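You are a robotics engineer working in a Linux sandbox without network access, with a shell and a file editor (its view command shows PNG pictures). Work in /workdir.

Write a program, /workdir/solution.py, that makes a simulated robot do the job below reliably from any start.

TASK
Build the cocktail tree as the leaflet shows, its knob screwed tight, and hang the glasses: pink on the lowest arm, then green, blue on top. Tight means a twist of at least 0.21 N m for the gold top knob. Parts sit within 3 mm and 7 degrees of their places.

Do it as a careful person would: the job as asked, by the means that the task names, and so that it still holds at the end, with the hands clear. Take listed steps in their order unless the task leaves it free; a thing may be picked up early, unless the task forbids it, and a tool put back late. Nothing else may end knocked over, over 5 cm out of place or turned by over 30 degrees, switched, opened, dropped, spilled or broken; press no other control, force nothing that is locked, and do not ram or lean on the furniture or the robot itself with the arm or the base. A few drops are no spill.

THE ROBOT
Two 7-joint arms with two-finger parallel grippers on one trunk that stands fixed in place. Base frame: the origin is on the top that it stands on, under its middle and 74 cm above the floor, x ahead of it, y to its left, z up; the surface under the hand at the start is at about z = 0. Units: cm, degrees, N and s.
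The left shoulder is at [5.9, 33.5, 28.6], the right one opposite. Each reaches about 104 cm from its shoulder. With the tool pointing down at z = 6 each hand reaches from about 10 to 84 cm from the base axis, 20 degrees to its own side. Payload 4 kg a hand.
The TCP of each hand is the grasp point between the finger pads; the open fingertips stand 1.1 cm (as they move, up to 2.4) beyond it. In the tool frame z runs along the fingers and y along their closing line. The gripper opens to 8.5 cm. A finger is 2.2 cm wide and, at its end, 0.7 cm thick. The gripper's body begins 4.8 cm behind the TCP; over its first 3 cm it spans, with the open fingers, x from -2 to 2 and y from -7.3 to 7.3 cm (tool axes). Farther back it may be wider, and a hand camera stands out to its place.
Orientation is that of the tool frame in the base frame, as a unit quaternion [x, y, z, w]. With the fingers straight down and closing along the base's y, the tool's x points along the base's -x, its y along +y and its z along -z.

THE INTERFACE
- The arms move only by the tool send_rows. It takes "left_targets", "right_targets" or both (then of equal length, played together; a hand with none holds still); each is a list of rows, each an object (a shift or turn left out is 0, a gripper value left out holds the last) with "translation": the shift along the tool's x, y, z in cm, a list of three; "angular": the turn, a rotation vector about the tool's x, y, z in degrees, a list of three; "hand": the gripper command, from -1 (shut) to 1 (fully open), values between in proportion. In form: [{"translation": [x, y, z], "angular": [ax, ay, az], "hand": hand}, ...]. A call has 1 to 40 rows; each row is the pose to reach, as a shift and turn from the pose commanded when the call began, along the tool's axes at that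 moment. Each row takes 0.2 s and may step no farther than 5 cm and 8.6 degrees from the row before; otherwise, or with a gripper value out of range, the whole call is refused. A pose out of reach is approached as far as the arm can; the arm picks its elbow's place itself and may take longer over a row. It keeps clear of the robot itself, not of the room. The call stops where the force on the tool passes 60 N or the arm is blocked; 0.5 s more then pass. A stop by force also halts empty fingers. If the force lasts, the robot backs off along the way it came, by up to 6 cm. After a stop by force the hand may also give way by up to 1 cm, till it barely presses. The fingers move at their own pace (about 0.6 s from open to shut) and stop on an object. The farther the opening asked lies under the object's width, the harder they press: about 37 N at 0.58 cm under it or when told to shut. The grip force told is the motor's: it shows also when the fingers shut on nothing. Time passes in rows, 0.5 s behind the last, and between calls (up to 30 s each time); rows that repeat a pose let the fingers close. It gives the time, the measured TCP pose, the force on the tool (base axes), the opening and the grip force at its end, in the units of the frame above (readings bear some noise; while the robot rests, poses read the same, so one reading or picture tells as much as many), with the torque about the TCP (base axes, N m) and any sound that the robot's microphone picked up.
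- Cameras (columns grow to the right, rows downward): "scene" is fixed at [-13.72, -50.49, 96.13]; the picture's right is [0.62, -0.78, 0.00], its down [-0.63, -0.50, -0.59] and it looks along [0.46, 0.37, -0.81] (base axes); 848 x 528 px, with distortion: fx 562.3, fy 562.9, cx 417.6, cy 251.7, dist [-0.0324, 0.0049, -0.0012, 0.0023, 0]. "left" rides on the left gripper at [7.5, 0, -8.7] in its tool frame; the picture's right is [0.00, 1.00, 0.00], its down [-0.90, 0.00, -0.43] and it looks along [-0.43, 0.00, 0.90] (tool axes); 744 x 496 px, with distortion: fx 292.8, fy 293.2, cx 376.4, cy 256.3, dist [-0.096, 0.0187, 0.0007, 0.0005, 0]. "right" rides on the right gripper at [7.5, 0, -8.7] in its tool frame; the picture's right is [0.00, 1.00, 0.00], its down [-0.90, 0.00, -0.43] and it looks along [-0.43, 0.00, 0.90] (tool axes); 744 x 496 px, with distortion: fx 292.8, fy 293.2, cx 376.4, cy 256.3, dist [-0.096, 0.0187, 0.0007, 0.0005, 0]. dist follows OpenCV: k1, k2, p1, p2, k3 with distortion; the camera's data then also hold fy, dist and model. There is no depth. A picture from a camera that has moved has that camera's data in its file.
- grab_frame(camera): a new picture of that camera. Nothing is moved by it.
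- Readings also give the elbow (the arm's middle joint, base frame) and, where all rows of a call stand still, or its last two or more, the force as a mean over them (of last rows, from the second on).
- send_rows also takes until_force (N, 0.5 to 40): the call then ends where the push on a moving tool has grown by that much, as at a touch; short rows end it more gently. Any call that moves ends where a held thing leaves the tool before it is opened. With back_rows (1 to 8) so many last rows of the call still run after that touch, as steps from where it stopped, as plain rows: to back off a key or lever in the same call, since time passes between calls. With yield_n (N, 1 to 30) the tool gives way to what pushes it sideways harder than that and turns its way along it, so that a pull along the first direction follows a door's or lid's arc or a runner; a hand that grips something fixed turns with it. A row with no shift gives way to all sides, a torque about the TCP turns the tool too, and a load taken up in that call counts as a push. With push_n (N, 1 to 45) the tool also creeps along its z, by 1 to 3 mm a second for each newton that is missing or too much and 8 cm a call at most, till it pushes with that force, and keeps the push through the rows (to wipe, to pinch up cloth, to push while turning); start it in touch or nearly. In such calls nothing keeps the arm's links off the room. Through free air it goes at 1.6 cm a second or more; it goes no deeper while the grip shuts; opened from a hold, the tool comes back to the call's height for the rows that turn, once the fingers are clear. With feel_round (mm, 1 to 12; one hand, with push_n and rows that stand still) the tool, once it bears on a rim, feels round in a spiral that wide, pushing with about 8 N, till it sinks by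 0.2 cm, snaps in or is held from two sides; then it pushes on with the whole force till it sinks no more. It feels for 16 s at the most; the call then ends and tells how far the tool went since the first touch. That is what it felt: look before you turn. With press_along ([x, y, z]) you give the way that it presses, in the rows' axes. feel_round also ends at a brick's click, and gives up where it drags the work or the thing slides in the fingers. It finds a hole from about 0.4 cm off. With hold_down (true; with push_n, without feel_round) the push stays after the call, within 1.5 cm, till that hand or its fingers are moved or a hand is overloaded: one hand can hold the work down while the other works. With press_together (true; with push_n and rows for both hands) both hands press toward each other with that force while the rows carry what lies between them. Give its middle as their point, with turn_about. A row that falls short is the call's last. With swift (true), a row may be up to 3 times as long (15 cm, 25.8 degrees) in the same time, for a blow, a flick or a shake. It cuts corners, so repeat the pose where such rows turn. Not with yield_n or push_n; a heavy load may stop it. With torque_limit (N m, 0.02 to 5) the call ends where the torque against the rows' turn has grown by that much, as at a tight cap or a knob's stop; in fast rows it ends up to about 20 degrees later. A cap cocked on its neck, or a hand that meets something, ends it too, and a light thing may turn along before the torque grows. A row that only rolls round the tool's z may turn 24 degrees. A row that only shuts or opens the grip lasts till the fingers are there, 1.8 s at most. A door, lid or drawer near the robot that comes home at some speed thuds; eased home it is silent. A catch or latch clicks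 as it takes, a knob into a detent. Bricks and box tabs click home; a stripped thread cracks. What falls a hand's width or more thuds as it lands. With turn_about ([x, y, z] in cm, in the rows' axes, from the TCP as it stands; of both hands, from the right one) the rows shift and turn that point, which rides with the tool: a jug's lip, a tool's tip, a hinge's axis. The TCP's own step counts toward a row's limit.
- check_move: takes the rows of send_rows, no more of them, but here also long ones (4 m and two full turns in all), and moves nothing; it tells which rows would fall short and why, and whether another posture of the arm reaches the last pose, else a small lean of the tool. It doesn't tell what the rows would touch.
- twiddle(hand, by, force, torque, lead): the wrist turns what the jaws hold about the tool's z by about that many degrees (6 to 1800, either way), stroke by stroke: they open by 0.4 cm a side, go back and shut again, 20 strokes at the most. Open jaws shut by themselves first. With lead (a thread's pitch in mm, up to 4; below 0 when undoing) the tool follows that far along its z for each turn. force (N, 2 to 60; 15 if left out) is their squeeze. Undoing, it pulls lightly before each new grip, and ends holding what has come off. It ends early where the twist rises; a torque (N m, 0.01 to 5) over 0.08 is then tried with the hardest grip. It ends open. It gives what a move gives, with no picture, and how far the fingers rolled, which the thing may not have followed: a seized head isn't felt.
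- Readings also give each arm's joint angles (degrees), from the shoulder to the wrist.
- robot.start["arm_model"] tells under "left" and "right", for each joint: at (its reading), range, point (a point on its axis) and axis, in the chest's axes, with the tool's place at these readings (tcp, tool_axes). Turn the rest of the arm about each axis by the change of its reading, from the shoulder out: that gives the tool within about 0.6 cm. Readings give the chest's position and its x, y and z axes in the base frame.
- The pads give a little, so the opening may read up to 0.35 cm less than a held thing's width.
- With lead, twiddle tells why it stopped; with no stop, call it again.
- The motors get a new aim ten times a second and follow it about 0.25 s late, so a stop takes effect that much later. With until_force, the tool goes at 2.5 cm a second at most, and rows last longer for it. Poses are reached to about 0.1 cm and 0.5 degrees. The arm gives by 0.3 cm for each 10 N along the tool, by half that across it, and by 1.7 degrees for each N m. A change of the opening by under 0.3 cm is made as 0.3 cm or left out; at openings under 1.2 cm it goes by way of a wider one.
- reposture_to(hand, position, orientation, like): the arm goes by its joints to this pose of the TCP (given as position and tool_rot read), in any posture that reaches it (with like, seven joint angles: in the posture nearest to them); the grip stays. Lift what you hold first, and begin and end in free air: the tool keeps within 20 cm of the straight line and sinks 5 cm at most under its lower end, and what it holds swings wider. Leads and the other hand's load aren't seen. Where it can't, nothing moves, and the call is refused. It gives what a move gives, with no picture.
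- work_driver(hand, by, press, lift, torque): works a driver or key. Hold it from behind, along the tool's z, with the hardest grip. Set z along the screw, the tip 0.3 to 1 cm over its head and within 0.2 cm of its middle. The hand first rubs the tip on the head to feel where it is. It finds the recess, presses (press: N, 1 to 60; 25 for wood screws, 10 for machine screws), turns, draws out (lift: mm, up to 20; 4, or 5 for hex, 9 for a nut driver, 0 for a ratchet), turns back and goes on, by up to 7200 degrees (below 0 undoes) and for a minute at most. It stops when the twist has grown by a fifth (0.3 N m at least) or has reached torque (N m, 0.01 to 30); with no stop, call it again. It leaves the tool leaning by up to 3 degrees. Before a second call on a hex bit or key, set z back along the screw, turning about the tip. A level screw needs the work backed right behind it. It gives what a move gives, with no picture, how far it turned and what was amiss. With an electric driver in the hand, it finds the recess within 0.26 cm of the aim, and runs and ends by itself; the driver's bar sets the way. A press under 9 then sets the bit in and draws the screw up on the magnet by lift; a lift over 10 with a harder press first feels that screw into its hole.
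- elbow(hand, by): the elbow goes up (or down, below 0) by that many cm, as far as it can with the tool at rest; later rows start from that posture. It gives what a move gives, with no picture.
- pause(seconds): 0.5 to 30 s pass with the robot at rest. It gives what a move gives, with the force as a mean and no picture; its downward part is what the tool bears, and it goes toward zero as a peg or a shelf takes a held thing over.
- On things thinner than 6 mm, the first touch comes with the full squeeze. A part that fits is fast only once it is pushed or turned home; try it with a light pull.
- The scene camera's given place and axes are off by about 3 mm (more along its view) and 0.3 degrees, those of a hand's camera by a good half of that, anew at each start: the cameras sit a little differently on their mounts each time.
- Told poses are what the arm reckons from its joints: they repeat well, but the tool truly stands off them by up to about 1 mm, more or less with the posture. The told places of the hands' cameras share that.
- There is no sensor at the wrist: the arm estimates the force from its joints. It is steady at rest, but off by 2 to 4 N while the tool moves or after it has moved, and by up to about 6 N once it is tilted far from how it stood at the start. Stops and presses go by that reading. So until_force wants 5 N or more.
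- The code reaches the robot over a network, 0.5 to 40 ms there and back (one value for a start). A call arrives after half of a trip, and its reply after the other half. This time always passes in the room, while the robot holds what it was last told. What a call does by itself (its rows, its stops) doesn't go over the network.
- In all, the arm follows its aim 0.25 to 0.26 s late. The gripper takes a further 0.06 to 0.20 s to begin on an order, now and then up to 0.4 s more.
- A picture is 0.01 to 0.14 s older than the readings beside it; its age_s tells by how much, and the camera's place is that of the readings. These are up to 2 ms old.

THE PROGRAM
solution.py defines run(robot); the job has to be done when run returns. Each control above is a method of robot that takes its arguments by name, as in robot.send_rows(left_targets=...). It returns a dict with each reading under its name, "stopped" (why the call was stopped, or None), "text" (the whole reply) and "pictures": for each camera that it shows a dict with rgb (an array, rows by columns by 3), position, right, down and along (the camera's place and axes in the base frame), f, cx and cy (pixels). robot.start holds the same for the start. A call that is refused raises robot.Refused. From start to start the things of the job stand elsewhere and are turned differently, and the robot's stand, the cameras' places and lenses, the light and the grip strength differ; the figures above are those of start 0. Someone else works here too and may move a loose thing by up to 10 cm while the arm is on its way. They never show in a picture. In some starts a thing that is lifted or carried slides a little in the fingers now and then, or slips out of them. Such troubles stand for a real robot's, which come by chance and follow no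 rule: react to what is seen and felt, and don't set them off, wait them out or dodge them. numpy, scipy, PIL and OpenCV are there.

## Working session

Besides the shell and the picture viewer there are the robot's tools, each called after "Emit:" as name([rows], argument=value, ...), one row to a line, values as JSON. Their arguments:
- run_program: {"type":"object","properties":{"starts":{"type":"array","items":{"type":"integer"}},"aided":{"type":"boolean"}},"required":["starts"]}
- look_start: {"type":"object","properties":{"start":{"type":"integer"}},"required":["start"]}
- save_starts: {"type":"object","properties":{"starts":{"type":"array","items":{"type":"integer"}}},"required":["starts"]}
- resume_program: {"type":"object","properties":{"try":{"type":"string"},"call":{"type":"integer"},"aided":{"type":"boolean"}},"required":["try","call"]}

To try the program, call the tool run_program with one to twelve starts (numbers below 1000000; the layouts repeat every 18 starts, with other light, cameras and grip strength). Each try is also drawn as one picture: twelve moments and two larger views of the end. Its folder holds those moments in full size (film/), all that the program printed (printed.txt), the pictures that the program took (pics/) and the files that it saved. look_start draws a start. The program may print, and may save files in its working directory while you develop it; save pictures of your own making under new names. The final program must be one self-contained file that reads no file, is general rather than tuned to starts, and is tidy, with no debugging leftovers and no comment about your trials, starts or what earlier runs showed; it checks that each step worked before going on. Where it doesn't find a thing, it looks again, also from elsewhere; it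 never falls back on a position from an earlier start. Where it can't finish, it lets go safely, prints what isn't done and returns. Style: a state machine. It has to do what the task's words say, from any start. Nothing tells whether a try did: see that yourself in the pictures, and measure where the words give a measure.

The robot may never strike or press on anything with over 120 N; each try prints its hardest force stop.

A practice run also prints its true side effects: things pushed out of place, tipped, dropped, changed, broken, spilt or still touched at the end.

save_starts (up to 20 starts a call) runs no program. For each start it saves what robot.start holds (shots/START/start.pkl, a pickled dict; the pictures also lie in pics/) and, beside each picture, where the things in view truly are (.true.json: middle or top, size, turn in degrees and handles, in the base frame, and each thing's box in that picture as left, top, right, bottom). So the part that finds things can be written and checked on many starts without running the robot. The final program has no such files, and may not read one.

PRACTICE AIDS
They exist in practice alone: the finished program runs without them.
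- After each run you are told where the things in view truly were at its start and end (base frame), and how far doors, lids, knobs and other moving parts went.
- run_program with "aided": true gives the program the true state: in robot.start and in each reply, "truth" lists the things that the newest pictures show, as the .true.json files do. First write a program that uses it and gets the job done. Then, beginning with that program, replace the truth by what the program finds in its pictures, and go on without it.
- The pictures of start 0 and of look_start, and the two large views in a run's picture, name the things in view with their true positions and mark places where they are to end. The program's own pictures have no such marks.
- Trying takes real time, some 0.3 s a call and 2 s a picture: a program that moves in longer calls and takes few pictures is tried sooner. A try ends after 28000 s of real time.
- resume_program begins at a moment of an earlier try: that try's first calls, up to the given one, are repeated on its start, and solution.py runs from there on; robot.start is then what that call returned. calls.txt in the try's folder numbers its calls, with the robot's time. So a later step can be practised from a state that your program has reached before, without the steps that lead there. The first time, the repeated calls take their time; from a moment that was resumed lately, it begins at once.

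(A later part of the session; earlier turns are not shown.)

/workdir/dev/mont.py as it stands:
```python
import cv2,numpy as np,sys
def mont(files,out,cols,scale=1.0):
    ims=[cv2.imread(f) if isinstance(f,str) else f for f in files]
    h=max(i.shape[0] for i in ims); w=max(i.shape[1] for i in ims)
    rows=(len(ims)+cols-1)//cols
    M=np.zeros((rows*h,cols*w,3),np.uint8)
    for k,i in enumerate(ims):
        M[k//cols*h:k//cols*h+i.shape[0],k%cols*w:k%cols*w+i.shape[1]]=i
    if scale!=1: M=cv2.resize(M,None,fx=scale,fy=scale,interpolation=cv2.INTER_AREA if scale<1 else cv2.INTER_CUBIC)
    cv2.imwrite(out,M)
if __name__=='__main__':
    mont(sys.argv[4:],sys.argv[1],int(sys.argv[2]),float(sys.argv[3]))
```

Emit:
run_program(starts=[24,25,26,27,28,29,30,31,32,33,34,35], aided=true)

```text
start 24: the program ran to its end; ended at 78 s after 41 calls; force stops 0; side effects: none; picture: runs/012_start24/film.png
truly, at the start (base frame, cm): tree base middle [19.4, -2.6, 10.3], turned -171.0 degrees; short black spacer middle [49.3, -13.0, 2.3], turned 48.0 degrees; gold tree arm middle [18.1, 20.3, 0.6], turned -74.0 degrees; pink tasting glass middle [26.0, -18.5, 3.3], turned 15.0 degrees; pink tasting glass middle [22.3, -36.1, 3.3], turned 77.0 degrees; short black spacer middle [54.5, -50.9, 2.3], turned 145.0 degrees; gold tree arm middle [31.9, 20.6, 0.6], turned -87.0 degrees; green tasting glass middle [5.1, -19.9, 3.3], turned -170.0 degrees; green tasting glass middle [43.9, -42.9, 3.3], turned 7.0 degrees; short black spacer middle [15.9, -28.0, 2.3], turned -158.0 degrees; gold tree arm middle [41.5, 26.6, 0.6], turned 101.0 degrees; blue tasting glass middle [34.2, -41.9, 3.3], turned -21.0 degrees; blue tasting glass middle [47.3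, -21.8, 3.3], turned 106.0 degrees; gold top knob middle [40.6, -29.4, 2.2], turned -79.0 degrees; leaflet middle [59.6, 23.9, 13.3], turned -90.0 degrees
truly, at the end (base frame, cm): tree base middle [19.4, -2.6, 10.3], turned -171.0 degrees; short black spacer middle [49.3, -13.0, 2.3], turned 48.0 degrees; gold tree arm middle [18.1, 20.3, 0.6], turned -74.0 degrees; pink tasting glass middle [26.0, -18.5, 3.3], turned 15.0 degrees; pink tasting glass middle [22.3, -36.1, 3.3], turned 77.0 degrees; short black spacer middle [54.5, -50.9, 2.3], turned 145.0 degrees; gold tree arm middle [31.9, 20.6, 0.6], turned -87.0 degrees; green tasting glass middle [5.1, -19.9, 3.3], turned -170.0 degrees; green tasting glass middle [43.9, -42.9, 3.3], turned 7.0 degrees; short black spacer middle [15.9, -28.0, 2.3], turned -158.0 degrees; gold tree arm middle [41.5, 26.6, 0.6], turned 101.0 degrees; blue tasting glass middle [34.2, -41.9, 3.3], turned -21.0 degrees; blue tasting glass middle [47.3, -21.8, 3.3], turned 106.0 degrees; gold top knob middle [40.6, -29.4, 2.2], turned -79.0 degrees
done 77.9

start 25: the program ran to its end; ended at 54 s after 32 calls; force stops 0; side effects: none; picture: runs/012_start25/film.png
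truly, at the start (base frame, cm): tree base middle [20.0, 23.7, 10.3], turned -6.0 degrees; short black spacer middle [15.7, -5.9, 2.3], turned -70.0 degrees; gold tree arm middle [17.6, 50.8, 0.6], turned -118.0 degrees; pink tasting glass middle [36.5, -0.6, 3.3], turned -88.0 degrees; pink tasting glass middle [55.7, 19.9, 3.3], turned 154.0 degrees; short black spacer middle [50.2, 8.0, 2.3], turned 132.0 degrees; gold tree arm middle [30.4, 50.3, 0.6], turned -87.0 degrees; green tasting glass middle [41.4, 12.2, 3.3], turned 92.0 degrees; green tasting glass middle [10.9, -20.1, 3.3], turned -108.0 degrees; short black spacer middle [63.5, -4.0, 2.3], turned -156.0 degrees; gold tree arm middle [43.1, 47.0, 0.6], turned -88.0 degrees; blue tasting glass middle [13.8, 5.7, 3.3], turned -99.0 degrees; blue tasting glass middle [39.3, -12.2, 3.3], turned 94.0 degrees; gold top knob middle [26.7, -6.1, 2.2], turned -26.0 degrees; leaflet middle [58.0, 52.6, 13.3], turned -90.0 degrees
truly, at the end (base frame, cm): tree base middle [20.0, 23.7, 10.3], turned -6.0 degrees; short black spacer middle [15.7, -5.9, 2.3], turned -70.0 degrees; gold tree arm middle [17.6, 50.8, 0.6], turned -118.0 degrees; pink tasting glass middle [36.5, -0.6, 3.3], turned -88.0 degrees; pink tasting glass middle [55.7, 19.9, 3.3], turned 154.0 degrees; short black spacer middle [50.2, 8.0, 2.3], turned 132.0 degrees; gold tree arm middle [30.4, 50.3, 0.6], turned -87.0 degrees; green tasting glass middle [41.4, 12.2, 3.3], turned 92.0 degrees; green tasting glass middle [10.9, -20.1, 3.3], turned -108.0 degrees; short black spacer middle [63.5, -4.0, 2.3], turned -156.0 degrees; gold tree arm middle [43.1, 47.0, 0.6], turned -88.0 degrees; blue tasting glass middle [13.8, 5.7, 3.3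], turned -99.0 degrees; blue tasting glass middle [39.3, -12.2, 3.3], turned 94.0 degrees; gold top knob middle [26.7, -6.1, 2.2], turned -26.0 degrees
  repo None 16.1
done 54.2

start 26: the program ran to its end; ended at 56 s after 32 calls; force stops 0; side effects: none; picture: runs/012_start26/film.png
truly, at the start (base frame, cm): tree base middle [48.3, -16.7, 10.3], turned -85.0 degrees; short black spacer middle [32.4, -3.8, 2.3], turned 101.0 degrees; gold tree arm middle [12.7, 13.9, 0.6], turned 76.0 degrees; pink tasting glass middle [25.2, -5.0, 3.3], turned 4.0 degrees; pink tasting glass middle [10.0, -6.2, 3.3], turned -89.0 degrees; short black spacer middle [45.6, -39.5, 2.3], turned 39.0 degrees; gold tree arm middle [23.6, 14.0, 0.6], turned 83.0 degrees; green tasting glass middle [29.4, -32.3, 3.3], turned 41.0 degrees; green tasting glass middle [18.4, -45.6, 3.3], turned 75.0 degrees; short black spacer middle [30.0, -17.8, 2.3], turned 126.0 degrees; gold tree arm middle [34.8, 17.4, 0.6], turned -93.0 degrees; blue tasting glass middle [14.7, -26.1, 3.3], turned 74.0 degrees; blue tasting glass middle [60.1, -38.5, 3.3], turned 86.0 degrees; gold top knob middle [39.2, -32.2, 2.2], turned 141.0 degrees; leaflet middle [58.7, 22.0, 13.3], turned -93.0 degrees
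truly, at the end (base frame, cm): tree base middle [48.3, -16.7, 10.3], turned -85.0 degrees; gold tree arm middle [12.7, 13.9, 0.6], turned 76.0 degrees; pink tasting glass middle [25.2, -5.0, 3.3], turned 4.0 degrees; pink tasting glass middle [10.0, -6.2, 3.3], turned -89.0 degrees; short black spacer middle [45.6, -39.5, 2.3], turned 39.0 degrees; gold tree arm middle [23.6, 14.0, 0.6], turned 83.0 degrees; green tasting glass middle [29.4, -32.3, 3.3], turned 41.0 degrees; green tasting glass middle [18.4, -45.6, 3.3], turned 75.0 degrees; short black spacer middle [30.0, -17.8, 2.3], turned 126.0 degrees; gold tree arm middle [34.8, 17.4, 0.6], turned -93.0 degrees; blue tasting glass middle [14.7, -26.1, 3.3], turned 74.0 degrees; blue tasting glass middle [60.1, -38.5, 3.3], turned 86.0 degrees; gold top knob middle [39.2, -32.2, 2.2], turned 141.0 degrees
done 55.6

start 27: the program ran to its end; ended at 60 s after 34 calls; force stops 0; side effects: none; picture: runs/012_start27/film.png
truly, at the start (base frame, cm): tree base middle [31.4, -6.1, 10.3], turned 91.0 degrees; short black spacer middle [34.2, -33.8, 2.3], turned 158.0 degrees; gold tree arm middle [11.1, 6.5, 0.6], turned -88.0 degrees; pink tasting glass middle [50.8, -19.2, 3.3], turned 79.0 degrees; pink tasting glass middle [56.9, -35.9, 3.3], turned 100.0 degrees; short black spacer middle [19.6, -41.0, 2.3], turned -80.0 degrees; gold tree arm middle [32.8, 16.8, 0.6], turned -85.0 degrees; green tasting glass middle [24.5, -31.5, 3.3], turned -18.0 degrees; green tasting glass middle [12.3, -13.9, 3.3], turned -152.0 degrees; short black spacer middle [45.6, -51.1, 2.3], turned 4.0 degrees; gold tree arm middle [42.2, 22.0, 0.6], turned -84.0 degrees; blue tasting glass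 middle [28.8, -57.3, 3.3], turned -30.0 degrees; blue tasting glass middle [34.1, -25.5, 3.3], turned -39.0 degrees; gold top knob middle [26.1, -42.6, 2.2], turned -36.0 degrees; leaflet middle [58.1, 25.3, 13.3], turned -89.0 degrees; leaflet middle [58.9, -83.0, 13.3], turned -90.0 degrees
truly, at the end (base frame, cm): tree base middle [31.4, -6.1, 10.3], turned 91.0 degrees; short black spacer middle [34.2, -33.8, 2.3], turned 158.0 degrees; gold tree arm middle [11.1, 6.5, 0.6], turned -88.0 degrees; pink tasting glass middle [56.9, -35.9, 3.3], turned 100.0 degrees; short black spacer middle [19.6, -41.0, 2.3], turned -80.0 degrees; gold tree arm middle [32.8, 16.8, 0.6], turned -85.0 degrees; green tasting glass middle [24.5, -31.5, 3.3], turned -18.0 degrees; green tasting glass middle [12.3, -13.9, 3.3], turned -152.0 degrees; short black spacer middle [45.6, -51.1, 2.3], turned 4.0 degrees; gold tree arm middle [42.2, 22.0, 0.6], turned -84.0 degrees; blue tasting glass middle [28.8, -57.3, 3.3], turned -30.0 degrees; blue tasting glass middle [34.1, -25.5, 3.3], turned -39.0 degrees; gold top knob middle [26.1, -42.6, 2.2], turned -36.0 degrees
  repo None 16.3
done 60.2

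start 28: the program ran to its end; ended at 54 s after 30 calls; force stops 0; side effects: none; picture: runs/012_start28/film.png
truly, at the start (base frame, cm): tree base middle [17.5, -16.8, 10.3], turned -12.0 degrees; short black spacer middle [41.8, -39.4, 2.3], turned -69.0 degrees; gold tree arm middle [18.2, 6.9, 0.6], turned -123.0 degrees; pink tasting glass middle [19.8, -31.6, 3.3], turned -153.0 degrees; pink tasting glass middle [33.2, -38.7, 3.3], turned -112.0 degrees; gold tree arm middle [32.6, 7.2, 0.6], turned -81.0 degrees; green tasting glass middle [39.4, -69.0, 3.3], turned 136.0 degrees; green tasting glass middle [20.2, -65.0, 3.3], turned -156.0 degrees; short black spacer middle [35.6, -26.5, 2.3], turned -128.0 degrees; gold tree arm middle [43.0, 6.2, 0.6], turned 84.0 degrees; blue tasting glass middle [51.1, -53.6, 3.3], turned -109.0 degrees; blue tasting glass middle [41.5, -12.4, 3.3], turned -160.0 degrees; gold top knob middle [43.7, -33.0, 2.2], turned -22.0 degrees; leaflet middle [58.4, 12.5, 13.3], turned -91.0 degrees; leaflet middle [58.9, -93.0, 13.3], turned -90.0 degrees
truly, at the end (base frame, cm): tree base middle [17.5, -16.8, 10.3], turned -12.0 degrees; short black spacer middle [41.8, -39.4, 2.3], turned -69.0 degrees; gold tree arm middle [18.2, 6.9, 0.6], turned -123.0 degrees; pink tasting glass middle [19.8, -31.6, 3.3], turned -153.0 degrees; pink tasting glass middle [33.2, -38.7, 3.3], turned -112.0 degrees; short black spacer middle [12.9, -42.8, 2.3], turned -44.0 degrees; gold tree arm middle [32.6, 7.2, 0.6], turned -81.0 degrees; green tasting glass middle [39.4, -69.0, 3.3], turned 136.0 degrees; green tasting glass middle [20.2, -65.0, 3.3], turned -156.0 degrees; short black spacer middle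 [35.6, -26.5, 2.3], turned -128.0 degrees; gold tree arm middle [43.0, 6.2, 0.6], turned 84.0 degrees; blue tasting glass middle [51.1, -53.6, 3.3], turned -109.0 degrees; blue tasting glass middle [41.5, -12.4, 3.3], turned -160.0 degrees; gold top knob middle [43.7, -33.0, 2.2], turned -22.0 degrees; leaflet middle [58.4, 12.5, 13.3], turned -91.0 degrees
done 53.6

start 29: the program ran to its end; ended at 56 s after 34 calls; force stops 0; side effects: none; picture: runs/012_start29/film.png
truly, at the start (base frame, cm): tree base middle [35.4, -24.3, 10.3], turned 50.0 degrees; short black spacer middle [38.9, -40.3, 2.3], turned -107.0 degrees; gold tree arm middle [11.5, 13.1, 0.6], turned -18.0 degrees; pink tasting glass middle [57.3, -20.8, 3.3], turned -125.0 degrees; short black spacer middle [49.9, -55.9, 2.3], turned 174.0 degrees; gold tree arm middle [30.8, 7.8, 0.6], turned -86.0 degrees; green tasting glass middle [15.2, -29.0, 3.3], turned 8.0 degrees; green tasting glass middle [34.5, -50.9, 3.3], turned 30.0 degrees; short black spacer middle [20.2, -41.9, 2.3], turned -137.0 degrees; gold tree arm middle [41.0, 7.9, 0.6], turned -84.0 degrees; blue tasting glass middle [49.0, -46.8, 3.3], turned -129.0 degrees; blue tasting glass middle [56.0, -32.3, 3.3], turned -111.0 degrees; gold top knob middle [13.8, -59.9, 2.2], turned -81.0 degrees; leaflet middle [58.9, 13.0, 13.3], turned -90.0 degrees
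truly, at the end (base frame, cm): tree base middle [35.4, -24.3, 10.3], turned 50.0 degrees; short black spacer middle [38.9, -40.3, 2.3], turned -107.0 degrees; gold tree arm middle [11.5, 13.1, 0.6], turned -18.0 degrees; pink tasting glass middle [57.3, -20.8, 3.3], turned -125.0 degrees; short black spacer middle [49.9, -55.9, 2.3], turned 174.0 degrees; gold tree arm middle [30.8, 7.8, 0.6], turned -86.0 degrees; green tasting glass middle [15.2, -29.0, 3.3], turned 8.0 degrees; green tasting glass middle [34.5, -50.9, 3.3], turned 30.0 degrees; short black spacer middle [20.2, -41.9, 2.3], turned -137.0 degrees; gold tree arm middle [41.0, 7.9, 0.6], turned -84.0 degrees; blue tasting glass middle [49.0, -46.8, 3.3], turned -129.0 degrees; blue tasting glass middle [56.0, -32.3, 3.3], turned -111.0 degrees; gold top knob middle [13.8, -59.9, 2.2], turned -81.0 degrees
done 55.7

start 30: the program ran to its end; ended at 65 s after 37 calls; force stops 0; side effects: none; picture: runs/012_start30/film.png
truly, at the start (base frame, cm): tree base middle [36.5, 23.9, 10.3], turned 7.0 degrees; short black spacer middle [28.3, -2.6, 2.3], turned 164.0 degrees; gold tree arm middle [14.7, 58.6, 0.6], turned -142.0 degrees; pink tasting glass middle [17.0, 38.5, 3.3], turned -138.0 degrees; pink tasting glass middle [30.4, 5.1, 3.3], turned 61.0 degrees; short black spacer middle [53.2, 1.5, 2.3], turned 169.0 degrees; gold tree arm middle [30.1, 49.3, 0.6], turned -90.0 degrees; green tasting glass middle [22.0, 28.8, 3.3], turned 30.0 degrees; green tasting glass middle [26.8, -11.0, 3.3], turned 17.0 degrees; short black spacer middle [58.7, 20.1, 2.3], turned -151.0 degrees; gold tree arm middle [37.9, 49.9, 0.6], turned -91.0 degrees; blue tasting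 glass middle [15.3, -5.5, 3.3], turned -175.0 degrees; blue tasting glass middle [50.4, 15.0, 3.3], turned 83.0 degrees; gold top knob middle [18.4, -20.5, 2.2], turned 123.0 degrees; leaflet middle [57.4, 52.0, 13.3], turned -89.0 degrees
truly, at the end (base frame, cm): tree base middle [36.5, 23.9, 10.3], turned 7.0 degrees; short black spacer middle [28.3, -2.6, 2.3], turned 164.0 degrees; gold tree arm middle [14.7, 58.6, 0.6], turned -142.0 degrees; pink tasting glass middle [17.0, 38.5, 3.3], turned -138.0 degrees; pink tasting glass middle [30.4, 5.1, 3.3], turned 61.0 degrees; short black spacer middle [53.2, 1.5, 2.3], turned 169.0 degrees; gold tree arm middle [30.1, 49.3, 0.6], turned -90.0 degrees; green tasting glass middle [22.0, 28.8, 3.3], turned 30.0 degrees; green tasting glass middle [26.8, -11.0, 3.3], turned 17.0 degrees; short black spacer middle [58.7, 20.1, 2.3], turned -151.0 degrees; gold tree arm middle [37.9, 49.9, 0.6], turned -91.0 degrees; blue tasting glass middle [15.3, -5.5, 3.3], turned -175.0 degrees; blue tasting glass middle [50.4, 15.0, 3.3], turned 83.0 degrees; gold top knob middle [18.4, -20.5, 2.2], turned 123.0 degrees; leaflet middle [57.4, 52.0, 13.3], turned -89.0 degrees
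done 65.0

start 31: the program ran to its end; ended at 61 s after 34 calls; force stops 0; side effects: none; picture: runs/012_start31/film.png
truly, at the start (base frame, cm): tree base middle [30.3, 5.3, 10.3], turned 55.0 degrees; short black spacer middle [52.7, -28.7, 2.3], turned 86.0 degrees; gold tree arm middle [15.6, 23.2, 0.6], turned -176.0 degrees; pink tasting glass middle [9.7, -4.5, 3.3], turned 2.0 degrees; pink tasting glass middle [50.8, -20.6, 3.3], turned 114.0 degrees; short black spacer middle [24.9, -36.9, 2.3], turned -74.0 degrees; gold tree arm middle [32.8, 28.5, 0.6], turned -88.0 degrees; green tasting glass middle [52.9, -5.1, 3.3], turned 28.0 degrees; short black spacer middle [52.2, -13.6, 2.3], turned -97.0 degrees; gold tree arm middle [41.4, 29.6, 0.6], turned -84.0 degrees; blue tasting glass middle [31.5, -25.3, 3.3], turned 28.0 degrees; blue tasting glass middle [39.1, -47.4, 3.3], turned -154.0 degrees; gold top knob middle [21.2, -45.4, 2.2], turned -15.0 degrees; leaflet middle [57.0, 31.2, 13.3], turned -90.0 degrees
truly, at the end (base frame, cm): tree base middle [30.3, 5.3, 10.3], turned 55.0 degrees; short black spacer middle [52.7, -28.7, 2.3], turned 86.0 degrees; gold tree arm middle [15.6, 23.2, 0.6], turned -176.0 degrees; pink tasting glass middle [9.7, -4.5, 3.3], turned 2.0 degrees; pink tasting glass middle [50.8, -20.6, 3.3], turned 114.0 degrees; short black spacer middle [24.9, -36.9, 2.3], turned -74.0 degrees; gold tree arm middle [32.8, 28.5, 0.6], turned -88.0 degrees; green tasting glass middle [14.1, -20.0, 3.3], turned 176.0 degrees; green tasting glass middle [52.9, -5.1, 3.3], turned 28.0 degrees; short black spacer middle [52.2, -13.6, 2.3], turned -97.0 degrees; gold tree arm middle [41.4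, 29.6, 0.6], turned -84.0 degrees; blue tasting glass middle [31.5, -25.3, 3.3], turned 28.0 degrees; blue tasting glass middle [39.1, -47.4, 3.3], turned -154.0 degrees; gold top knob middle [21.2, -45.4, 2.2], turned -15.0 degrees; leaflet middle [58.9, -73.0, 13.3], turned -90.0 degrees; green yoke middle [42.5, -76.0, 0.7], turned -90.0 degrees
done 60.6

start 32: the program ran to its end; ended at 54 s after 36 calls; force stops 0; side effects: none; picture: runs/012_start32/film.png
truly, at the start (base frame, cm): tree base middle [41.6, 10.0, 10.3], turned 33.0 degrees; short black spacer middle [43.7, -6.8, 2.3], turned -55.0 degrees; gold tree arm middle [23.0, 47.2, 0.6], turned 143.0 degrees; pink tasting glass middle [21.3, 6.6, 3.3], turned -114.0 degrees; pink tasting glass middle [32.6, -8.1, 3.3], turned -80.0 degrees; short black spacer middle [38.1, -31.3, 2.3], turned 99.0 degrees; gold tree arm middle [10.9, 21.7, 0.6], turned 171.0 degrees; green tasting glass middle [9.9, -6.9, 3.3], turned 42.0 degrees; green tasting glass middle [47.7, -13.7, 3.3], turned -167.0 degrees; short black spacer middle [11.3, 7.0, 2.3], turned 129.0 degrees; gold tree arm middle [41.0, 50.1, 0.6], turned -92.0 degrees; blue tasting glass middle [22.5, -19.1, 3.3], turned -129.0 degrees; blue tasting glass middle [33.9, -19.4, 3.3], turned 76.0 degrees; gold top knob middle [56.0, -20.6, 2.2], turned -129.0 degrees; leaflet middle [59.3, 43.4, 13.3], turned -91.0 degrees
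truly, at the end (base frame, cm): tree base middle [41.6, 10.0, 10.3], turned 33.0 degrees; short black spacer middle [43.7, -6.8, 2.3], turned -55.0 degrees; gold tree arm middle [23.0, 47.2, 0.6], turned 143.0 degrees; pink tasting glass middle [21.3, 6.6, 3.3], turned -114.0 degrees; pink tasting glass middle [32.6, -8.1, 3.3], turned -80.0 degrees; short black spacer middle [38.1, -31.3, 2.3], turned 99.0 degrees; gold tree arm middle [10.9, 21.7, 0.6], turned 171.0 degrees; green tasting glass middle [9.9, -6.9, 3.3], turned 42.0 degrees; green tasting glass middle [47.7, -13.7, 3.3], turned -167.0 degrees; short black spacer middle [11.3, 7.0, 2.3], turned 129.0 degrees; gold tree arm middle [41.0, 50.1, 0.6], turned -92.0 degrees; blue tasting glass middle [22.5, -19.1, 3.3], turned -129.0 degrees; blue tasting glass middle [33.9, -19.4, 3.3], turned 76.0 degrees; gold top knob middle [56.0, -20.6, 2.2], turned -129.0 degrees
done 53.9

start 33: the program ran to its end; ended at 58 s after 32 calls; force stops 0; side effects: none; picture: runs/012_start33/film.png
truly, at the start (base frame, cm): tree base middle [26.5, -2.0, 10.3], turned -90.0 degrees; short black spacer middle [22.0, -50.5, 2.3], turned -134.0 degrees; gold tree arm middle [7.5, 16.5, 0.6], turned 53.0 degrees; pink tasting glass middle [39.5, -4.4, 3.3], turned 155.0 degrees; pink tasting glass middle [37.8, -22.8, 3.3], turned 107.0 degrees; short black spacer middle [12.9, -8.2, 2.3], turned 117.0 degrees; gold tree arm middle [22.9, 18.8, 0.6], turned -79.0 degrees; green tasting glass middle [7.3, -21.3, 3.3], turned 140.0 degrees; green tasting glass middle [29.3, -36.1, 3.3], turned -100.0 degrees; short black spacer middle [56.8, -24.0, 2.3], turned 109.0 degrees; gold tree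 arm middle [34.8, 27.1, 0.6], turned -80.0 degrees; blue tasting glass middle [19.4, -33.6, 3.3], turned -116.0 degrees; blue tasting glass middle [17.4, -15.9, 3.3], turned -152.0 degrees; gold top knob middle [42.1, -35.6, 2.2], turned 163.0 degrees; leaflet middle [53.6, 25.9, 13.3], turned -90.0 degrees
truly, at the end (base frame, cm): tree base middle [26.5, -2.0, 10.3], turned -90.0 degrees; short black spacer middle [22.0, -50.5, 2.3], turned -134.0 degrees; gold tree arm middle [7.5, 16.5, 0.6], turned 53.0 degrees; pink tasting glass middle [39.5, -4.4, 3.3], turned 155.0 degrees; pink tasting glass middle [37.8, -22.8, 3.3], turned 107.0 degrees; short black spacer middle [12.9, -8.2, 2.3], turned 117.0 degrees; gold tree arm middle [22.9, 18.8, 0.6], turned -79.0 degrees; green tasting glass middle [7.3, -21.3, 3.3], turned 140.0 degrees; green tasting glass middle [29.3, -36.1, 3.3], turned -100.0 degrees; short black spacer middle [56.8, -24.0, 2.3], turned 109.0 degrees; gold tree arm middle [34.8, 27.1, 0.6], turned -80.0 degrees; blue tasting glass middle [19.4, -33.6, 3.3], turned -116.0 degrees; blue tasting glass middle [17.4, -15.9, 3.3], turned -152.0 degrees; gold top knob middle [42.1, -35.6, 2.2], turned 163.0 degrees
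done 58.5

start 34: the program ran to its end; ended at 62 s after 36 calls; force stops 0; side effects: none; picture: runs/012_start34/film.png
truly, at the start (base frame, cm): tree base middle [33.5, -6.3, 10.3], turned -125.0 degrees; short black spacer middle [46.2, -39.0, 2.3], turned -23.0 degrees; gold tree arm middle [9.7, 17.6, 0.6], turned -12.0 degrees; pink tasting glass middle [56.6, -7.2, 3.3], turned -163.0 degrees; pink tasting glass middle [53.7, -40.8, 3.3], turned 27.0 degrees; short black spacer middle [17.0, -51.8, 2.3], turned 107.0 degrees; gold tree arm middle [30.5, 23.6, 0.6], turned -94.0 degrees; green tasting glass middle [16.8, -36.8, 3.3], turned 14.0 degrees; green tasting glass middle [34.1, -36.8, 3.3], turned -131.0 degrees; short black spacer middle [40.0, -22.9, 2.3], turned 83.0 degrees; gold tree arm middle [40.0, 19.0, 0.6], turned -93.0 degrees; blue tasting glass middle [13.3, -10.3, 3.3], turned -149.0 degrees; blue tasting glass middle [49.4, -20.9, 3.3], turned 179.0 degrees; gold top knob middle [29.8, -27.1, 2.2], turned -104.0 degrees; leaflet middle [58.3, 20.5, 13.3], turned -90.0 degrees
truly, at the end (base frame, cm): tree base middle [33.5, -6.3, 10.3], turned -125.0 degrees; short black spacer middle [46.2, -39.0, 2.3], turned -23.0 degrees; gold tree arm middle [9.7, 17.6, 0.6], turned -12.0 degrees; pink tasting glass middle [56.6, -7.2, 3.3], turned -163.0 degrees; pink tasting glass middle [53.7, -40.8, 3.3], turned 27.0 degrees; short black spacer middle [17.0, -51.8, 2.3], turned 107.0 degrees; gold tree arm middle [30.5, 23.6, 0.6], turned -94.0 degrees; green tasting glass middle [16.8, -36.8, 3.3], turned 14.0 degrees; green tasting glass middle [34.1, -36.8, 3.3], turned -131.0 degrees; short black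 spacer middle [40.0, -22.9, 2.3], turned 83.0 degrees; gold tree arm middle [40.0, 19.0, 0.6], turned -93.0 degrees; blue tasting glass middle [13.3, -10.3, 3.3], turned -149.0 degrees; blue tasting glass middle [49.4, -20.9, 3.3], turned 179.0 degrees; gold top knob middle [29.8, -27.1, 2.2], turned -104.0 degrees; leaflet middle [58.3, 20.5, 13.3], turned -90.0 degrees
done 62.4

start 35: the program ran to its end; ended at 48 s after 32 calls; force stops 0; side effects: none; picture: runs/012_start35/film.png
truly, at the start (base frame, cm): tree base middle [29.4, 29.6, 10.3], turned -169.0 degrees; short black spacer middle [23.2, -10.0, 2.3], turned -3.0 degrees; gold tree arm middle [8.6, 60.0, 0.6], turned -46.0 degrees; pink tasting glass middle [40.8, 6.8, 3.3], turned -54.0 degrees; short black spacer middle [16.4, -0.2, 2.3], turned -59.0 degrees; gold tree arm middle [27.2, 53.0, 0.6], turned -106.0 degrees; green tasting glass middle [43.2, -3.0, 3.3], turned -85.0 degrees; green tasting glass middle [7.6, 8.0, 3.3], turned 77.0 degrees; short black spacer middle [29.7, -11.5, 2.3], turned -37.0 degrees; gold tree arm middle [43.5, 45.5, 0.6], turned -96.0 degrees; blue tasting glass middle [31.5, -4.6, 3.3], turned 178.0 degrees; blue tasting glass middle [54.7, 26.4, 3.3], turned -111.0 degrees; gold top knob middle [49.9, 15.7, 2.2], turned 125.0 degrees; leaflet middle [59.4, 60.3, 13.3], turned -89.0 degrees
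truly, at the end (base frame, cm): tree base middle [29.4, 29.6, 10.3], turned -169.0 degrees; short black spacer middle [23.2, -10.0, 2.3], turned -3.0 degrees; gold tree arm middle [8.6, 60.0, 0.6], turned -46.0 degrees; pink tasting glass middle [40.8, 6.8, 3.3], turned -54.0 degrees; pink tasting glass middle [12.3, 43.4, 3.3], turned -54.0 degrees; short black spacer middle [16.4, -0.2, 2.3], turned -59.0 degrees; gold tree arm middle [27.2, 53.0, 0.6], turned -106.0 degrees; green tasting glass middle [43.2, -3.0, 3.3], turned -85.0 degrees; green tasting glass middle [7.6, 8.0, 3.3], turned 77.0 degrees; short black spacer middle [29.7, -11.5, 2.3], turned -37.0 degrees; gold tree arm middle [43.5, 45.5, 0.6], turned -96.0 degrees; blue tasting glass middle [31.5, -4.6, 3.3], turned 178.0 degrees; blue tasting glass middle [54.7, 26.4, 3.3], turned -111.0 degrees; gold top knob middle [49.9, 15.7, 2.2], turned 125.0 degrees
done 47.5
```

View /workdir/pics/m1.png

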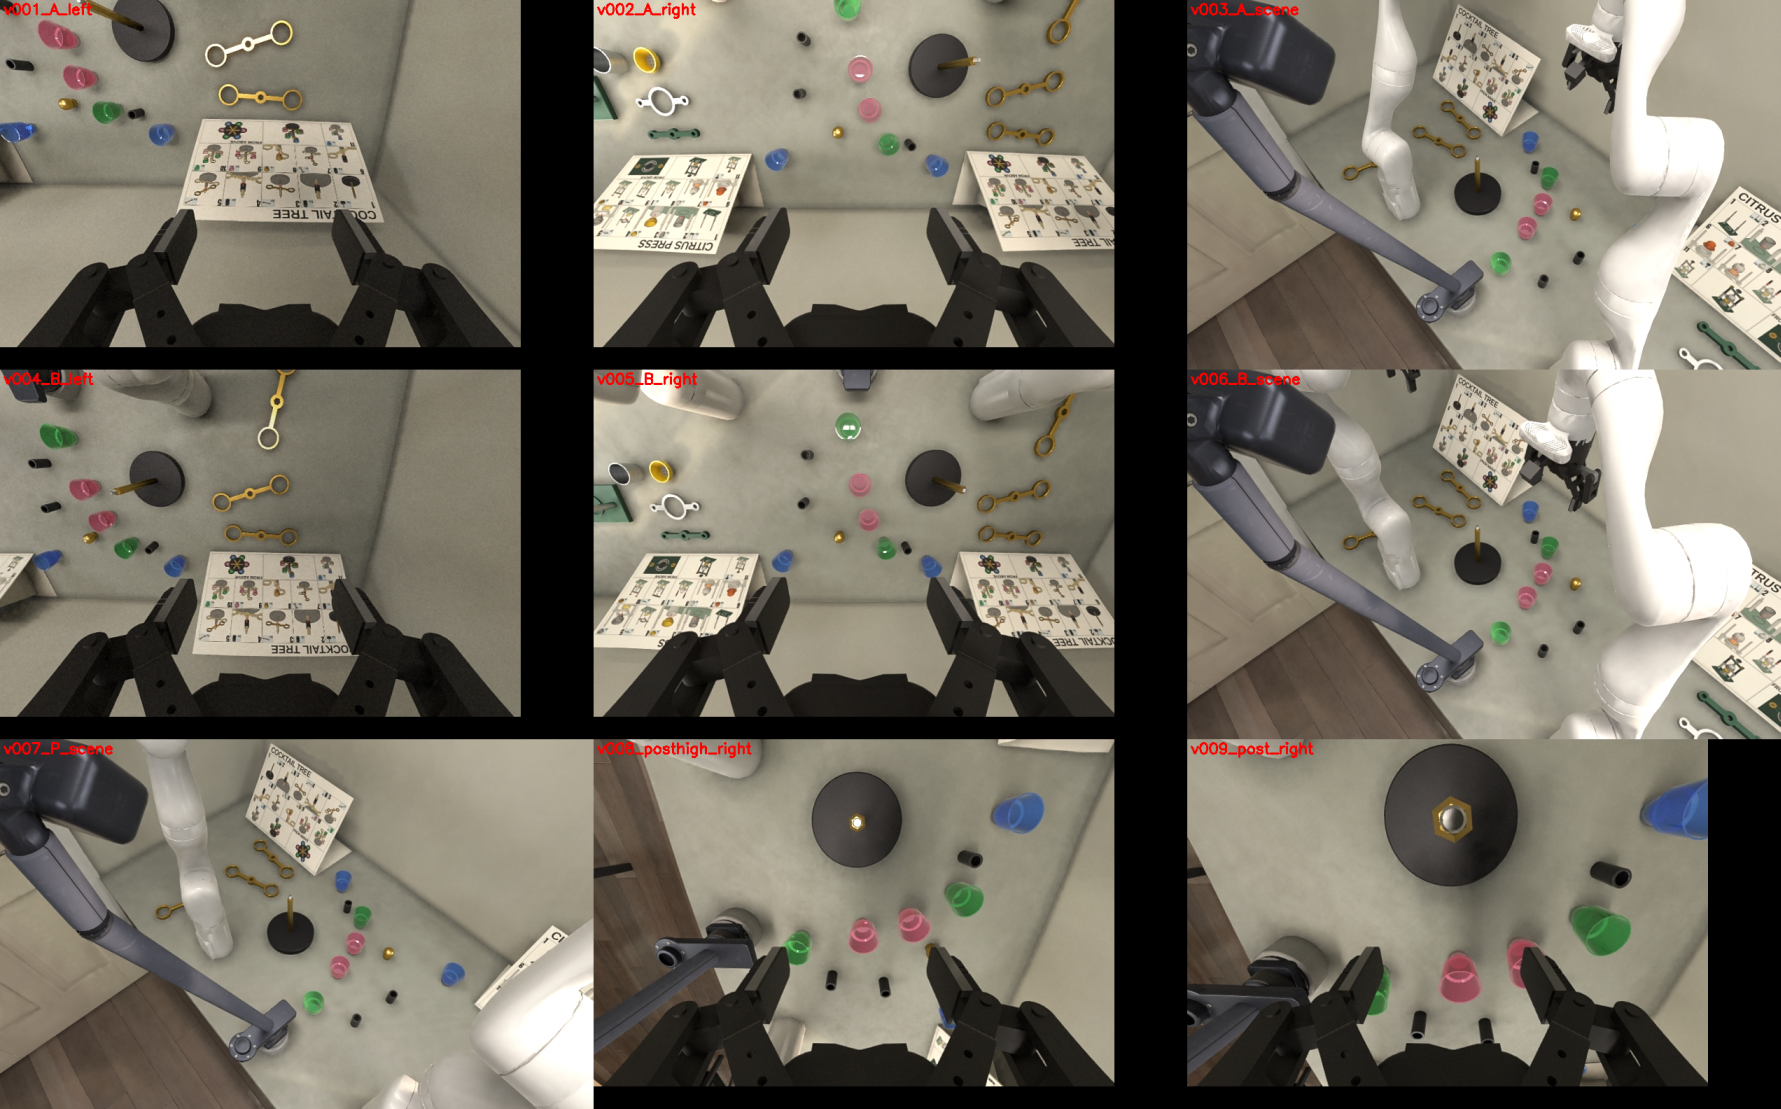

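```bash
cd /workdir && cat > dev/data.py <<'EOF'
import glob,pickle,json,sys,os,time
import numpy as np,cv2
sys.path.insert(0,'/workdir/dev')
from mont import mont
KIND={'tree base':'base','short black spacer':'spacer','gold tree arm':'arm','gold top knob':'knob','pink tasting glass':'pink','green tasting glass':'green','blue tasting glass':'blue','leaflet':'leaflet'}
np.set_printoptions(precision=2,suppress=True,linewidth=180)
def rundir(s): return glob.glob(f'/workdir/runs/01[12]_start{s}')[0]
def load(f): return pickle.load(open(f,'rb'))
def files(s,pat='*'): return sorted(glob.glob(f'{rundir(s)}/v*_{pat}.pkl'))
def truth(s):
    T=json.load(open(rundir(s)+'/truth.json'))
    for f in files(s): T+=load(f)['truth'] or []
    out=[]
    for t in T:
        if t['name'] in KIND and not any(o['name']==t['name'] and np.linalg.norm(np.subtract(o['centre'],t['centre']))<0.5 for o in out): out.append(t)
    return out
EOF
python3 - <<'EOF'
import sys; sys.path.insert(0,'/workdir/dev')
from data import *
from rect import *
# side views of the held glass and knob for the profile; fingertip close-up
ims=[]
for f,kind in (('runs/010_start0/v024_11_blue_held.pkl','blue'),('runs/010_start0/v003_7_pink_low.pkl','pink')):
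    d=load('/workdir/'+f); im=d['pic']['rgb'][:,:,::-1]
    ims.append(cv2.resize(im[130:370,260:500],None,fx=3,fy=3,interpolation=cv2.INTER_CUBIC))
d=load(files(20,'post_*')[0]); im=d['pic']['rgb'][:,:,::-1]
ims.append(cv2.resize((255*(im[270:430,160:320]/255.)**0.6).astype(np.uint8),None,fx=4.5,fy=4.5,interpolation=cv2.INTER_CUBIC))
mont(ims,'/workdir/pics/m1.png',3,0.9)
print([len(truth(s)) for s in range(18,36)])
print(glob.glob('/workdir/runs/004_start0/*.pkl'))
EOF
```

```text
[15, 16, 15, 15, 16, 16, 15, 15, 15, 16, 16, 15, 15, 16, 16, 15, 15, 16]
['/workdir/runs/004_start0/grip180_0.5_right.pkl', '/workdir/runs/004_start0/grip180_1_right.pkl', '/workdir/runs/004_start0/arm_a_left.pkl', '/workdir/runs/004_start0/post_b_right.pkl', '/workdir/runs/004_start0/post_a_right.pkl', '/workdir/runs/004_start0/sp_a_right.pkl', '/workdir/runs/004_start0/post_d_right.pkl', '/workdir/runs/004_start0/gl_a_right.pkl', '/workdir/runs/004_start0/grip180_-0.4_right.pkl', '/workdir/runs/004_start0/grip270_0.5_right.pkl', '/workdir/runs/004_start0/16_scene.pkl', '/workdir/runs/004_start0/kn_a_right.pkl', '/workdir/runs/004_start0/grip270_1_right.pkl', '/workdir/runs/004_start0/grip270_-0.4_right.pkl', '/workdir/runs/004_start0/post_e_right.pkl', '/workdir/runs/004_start0/post_c_right.pkl']
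```

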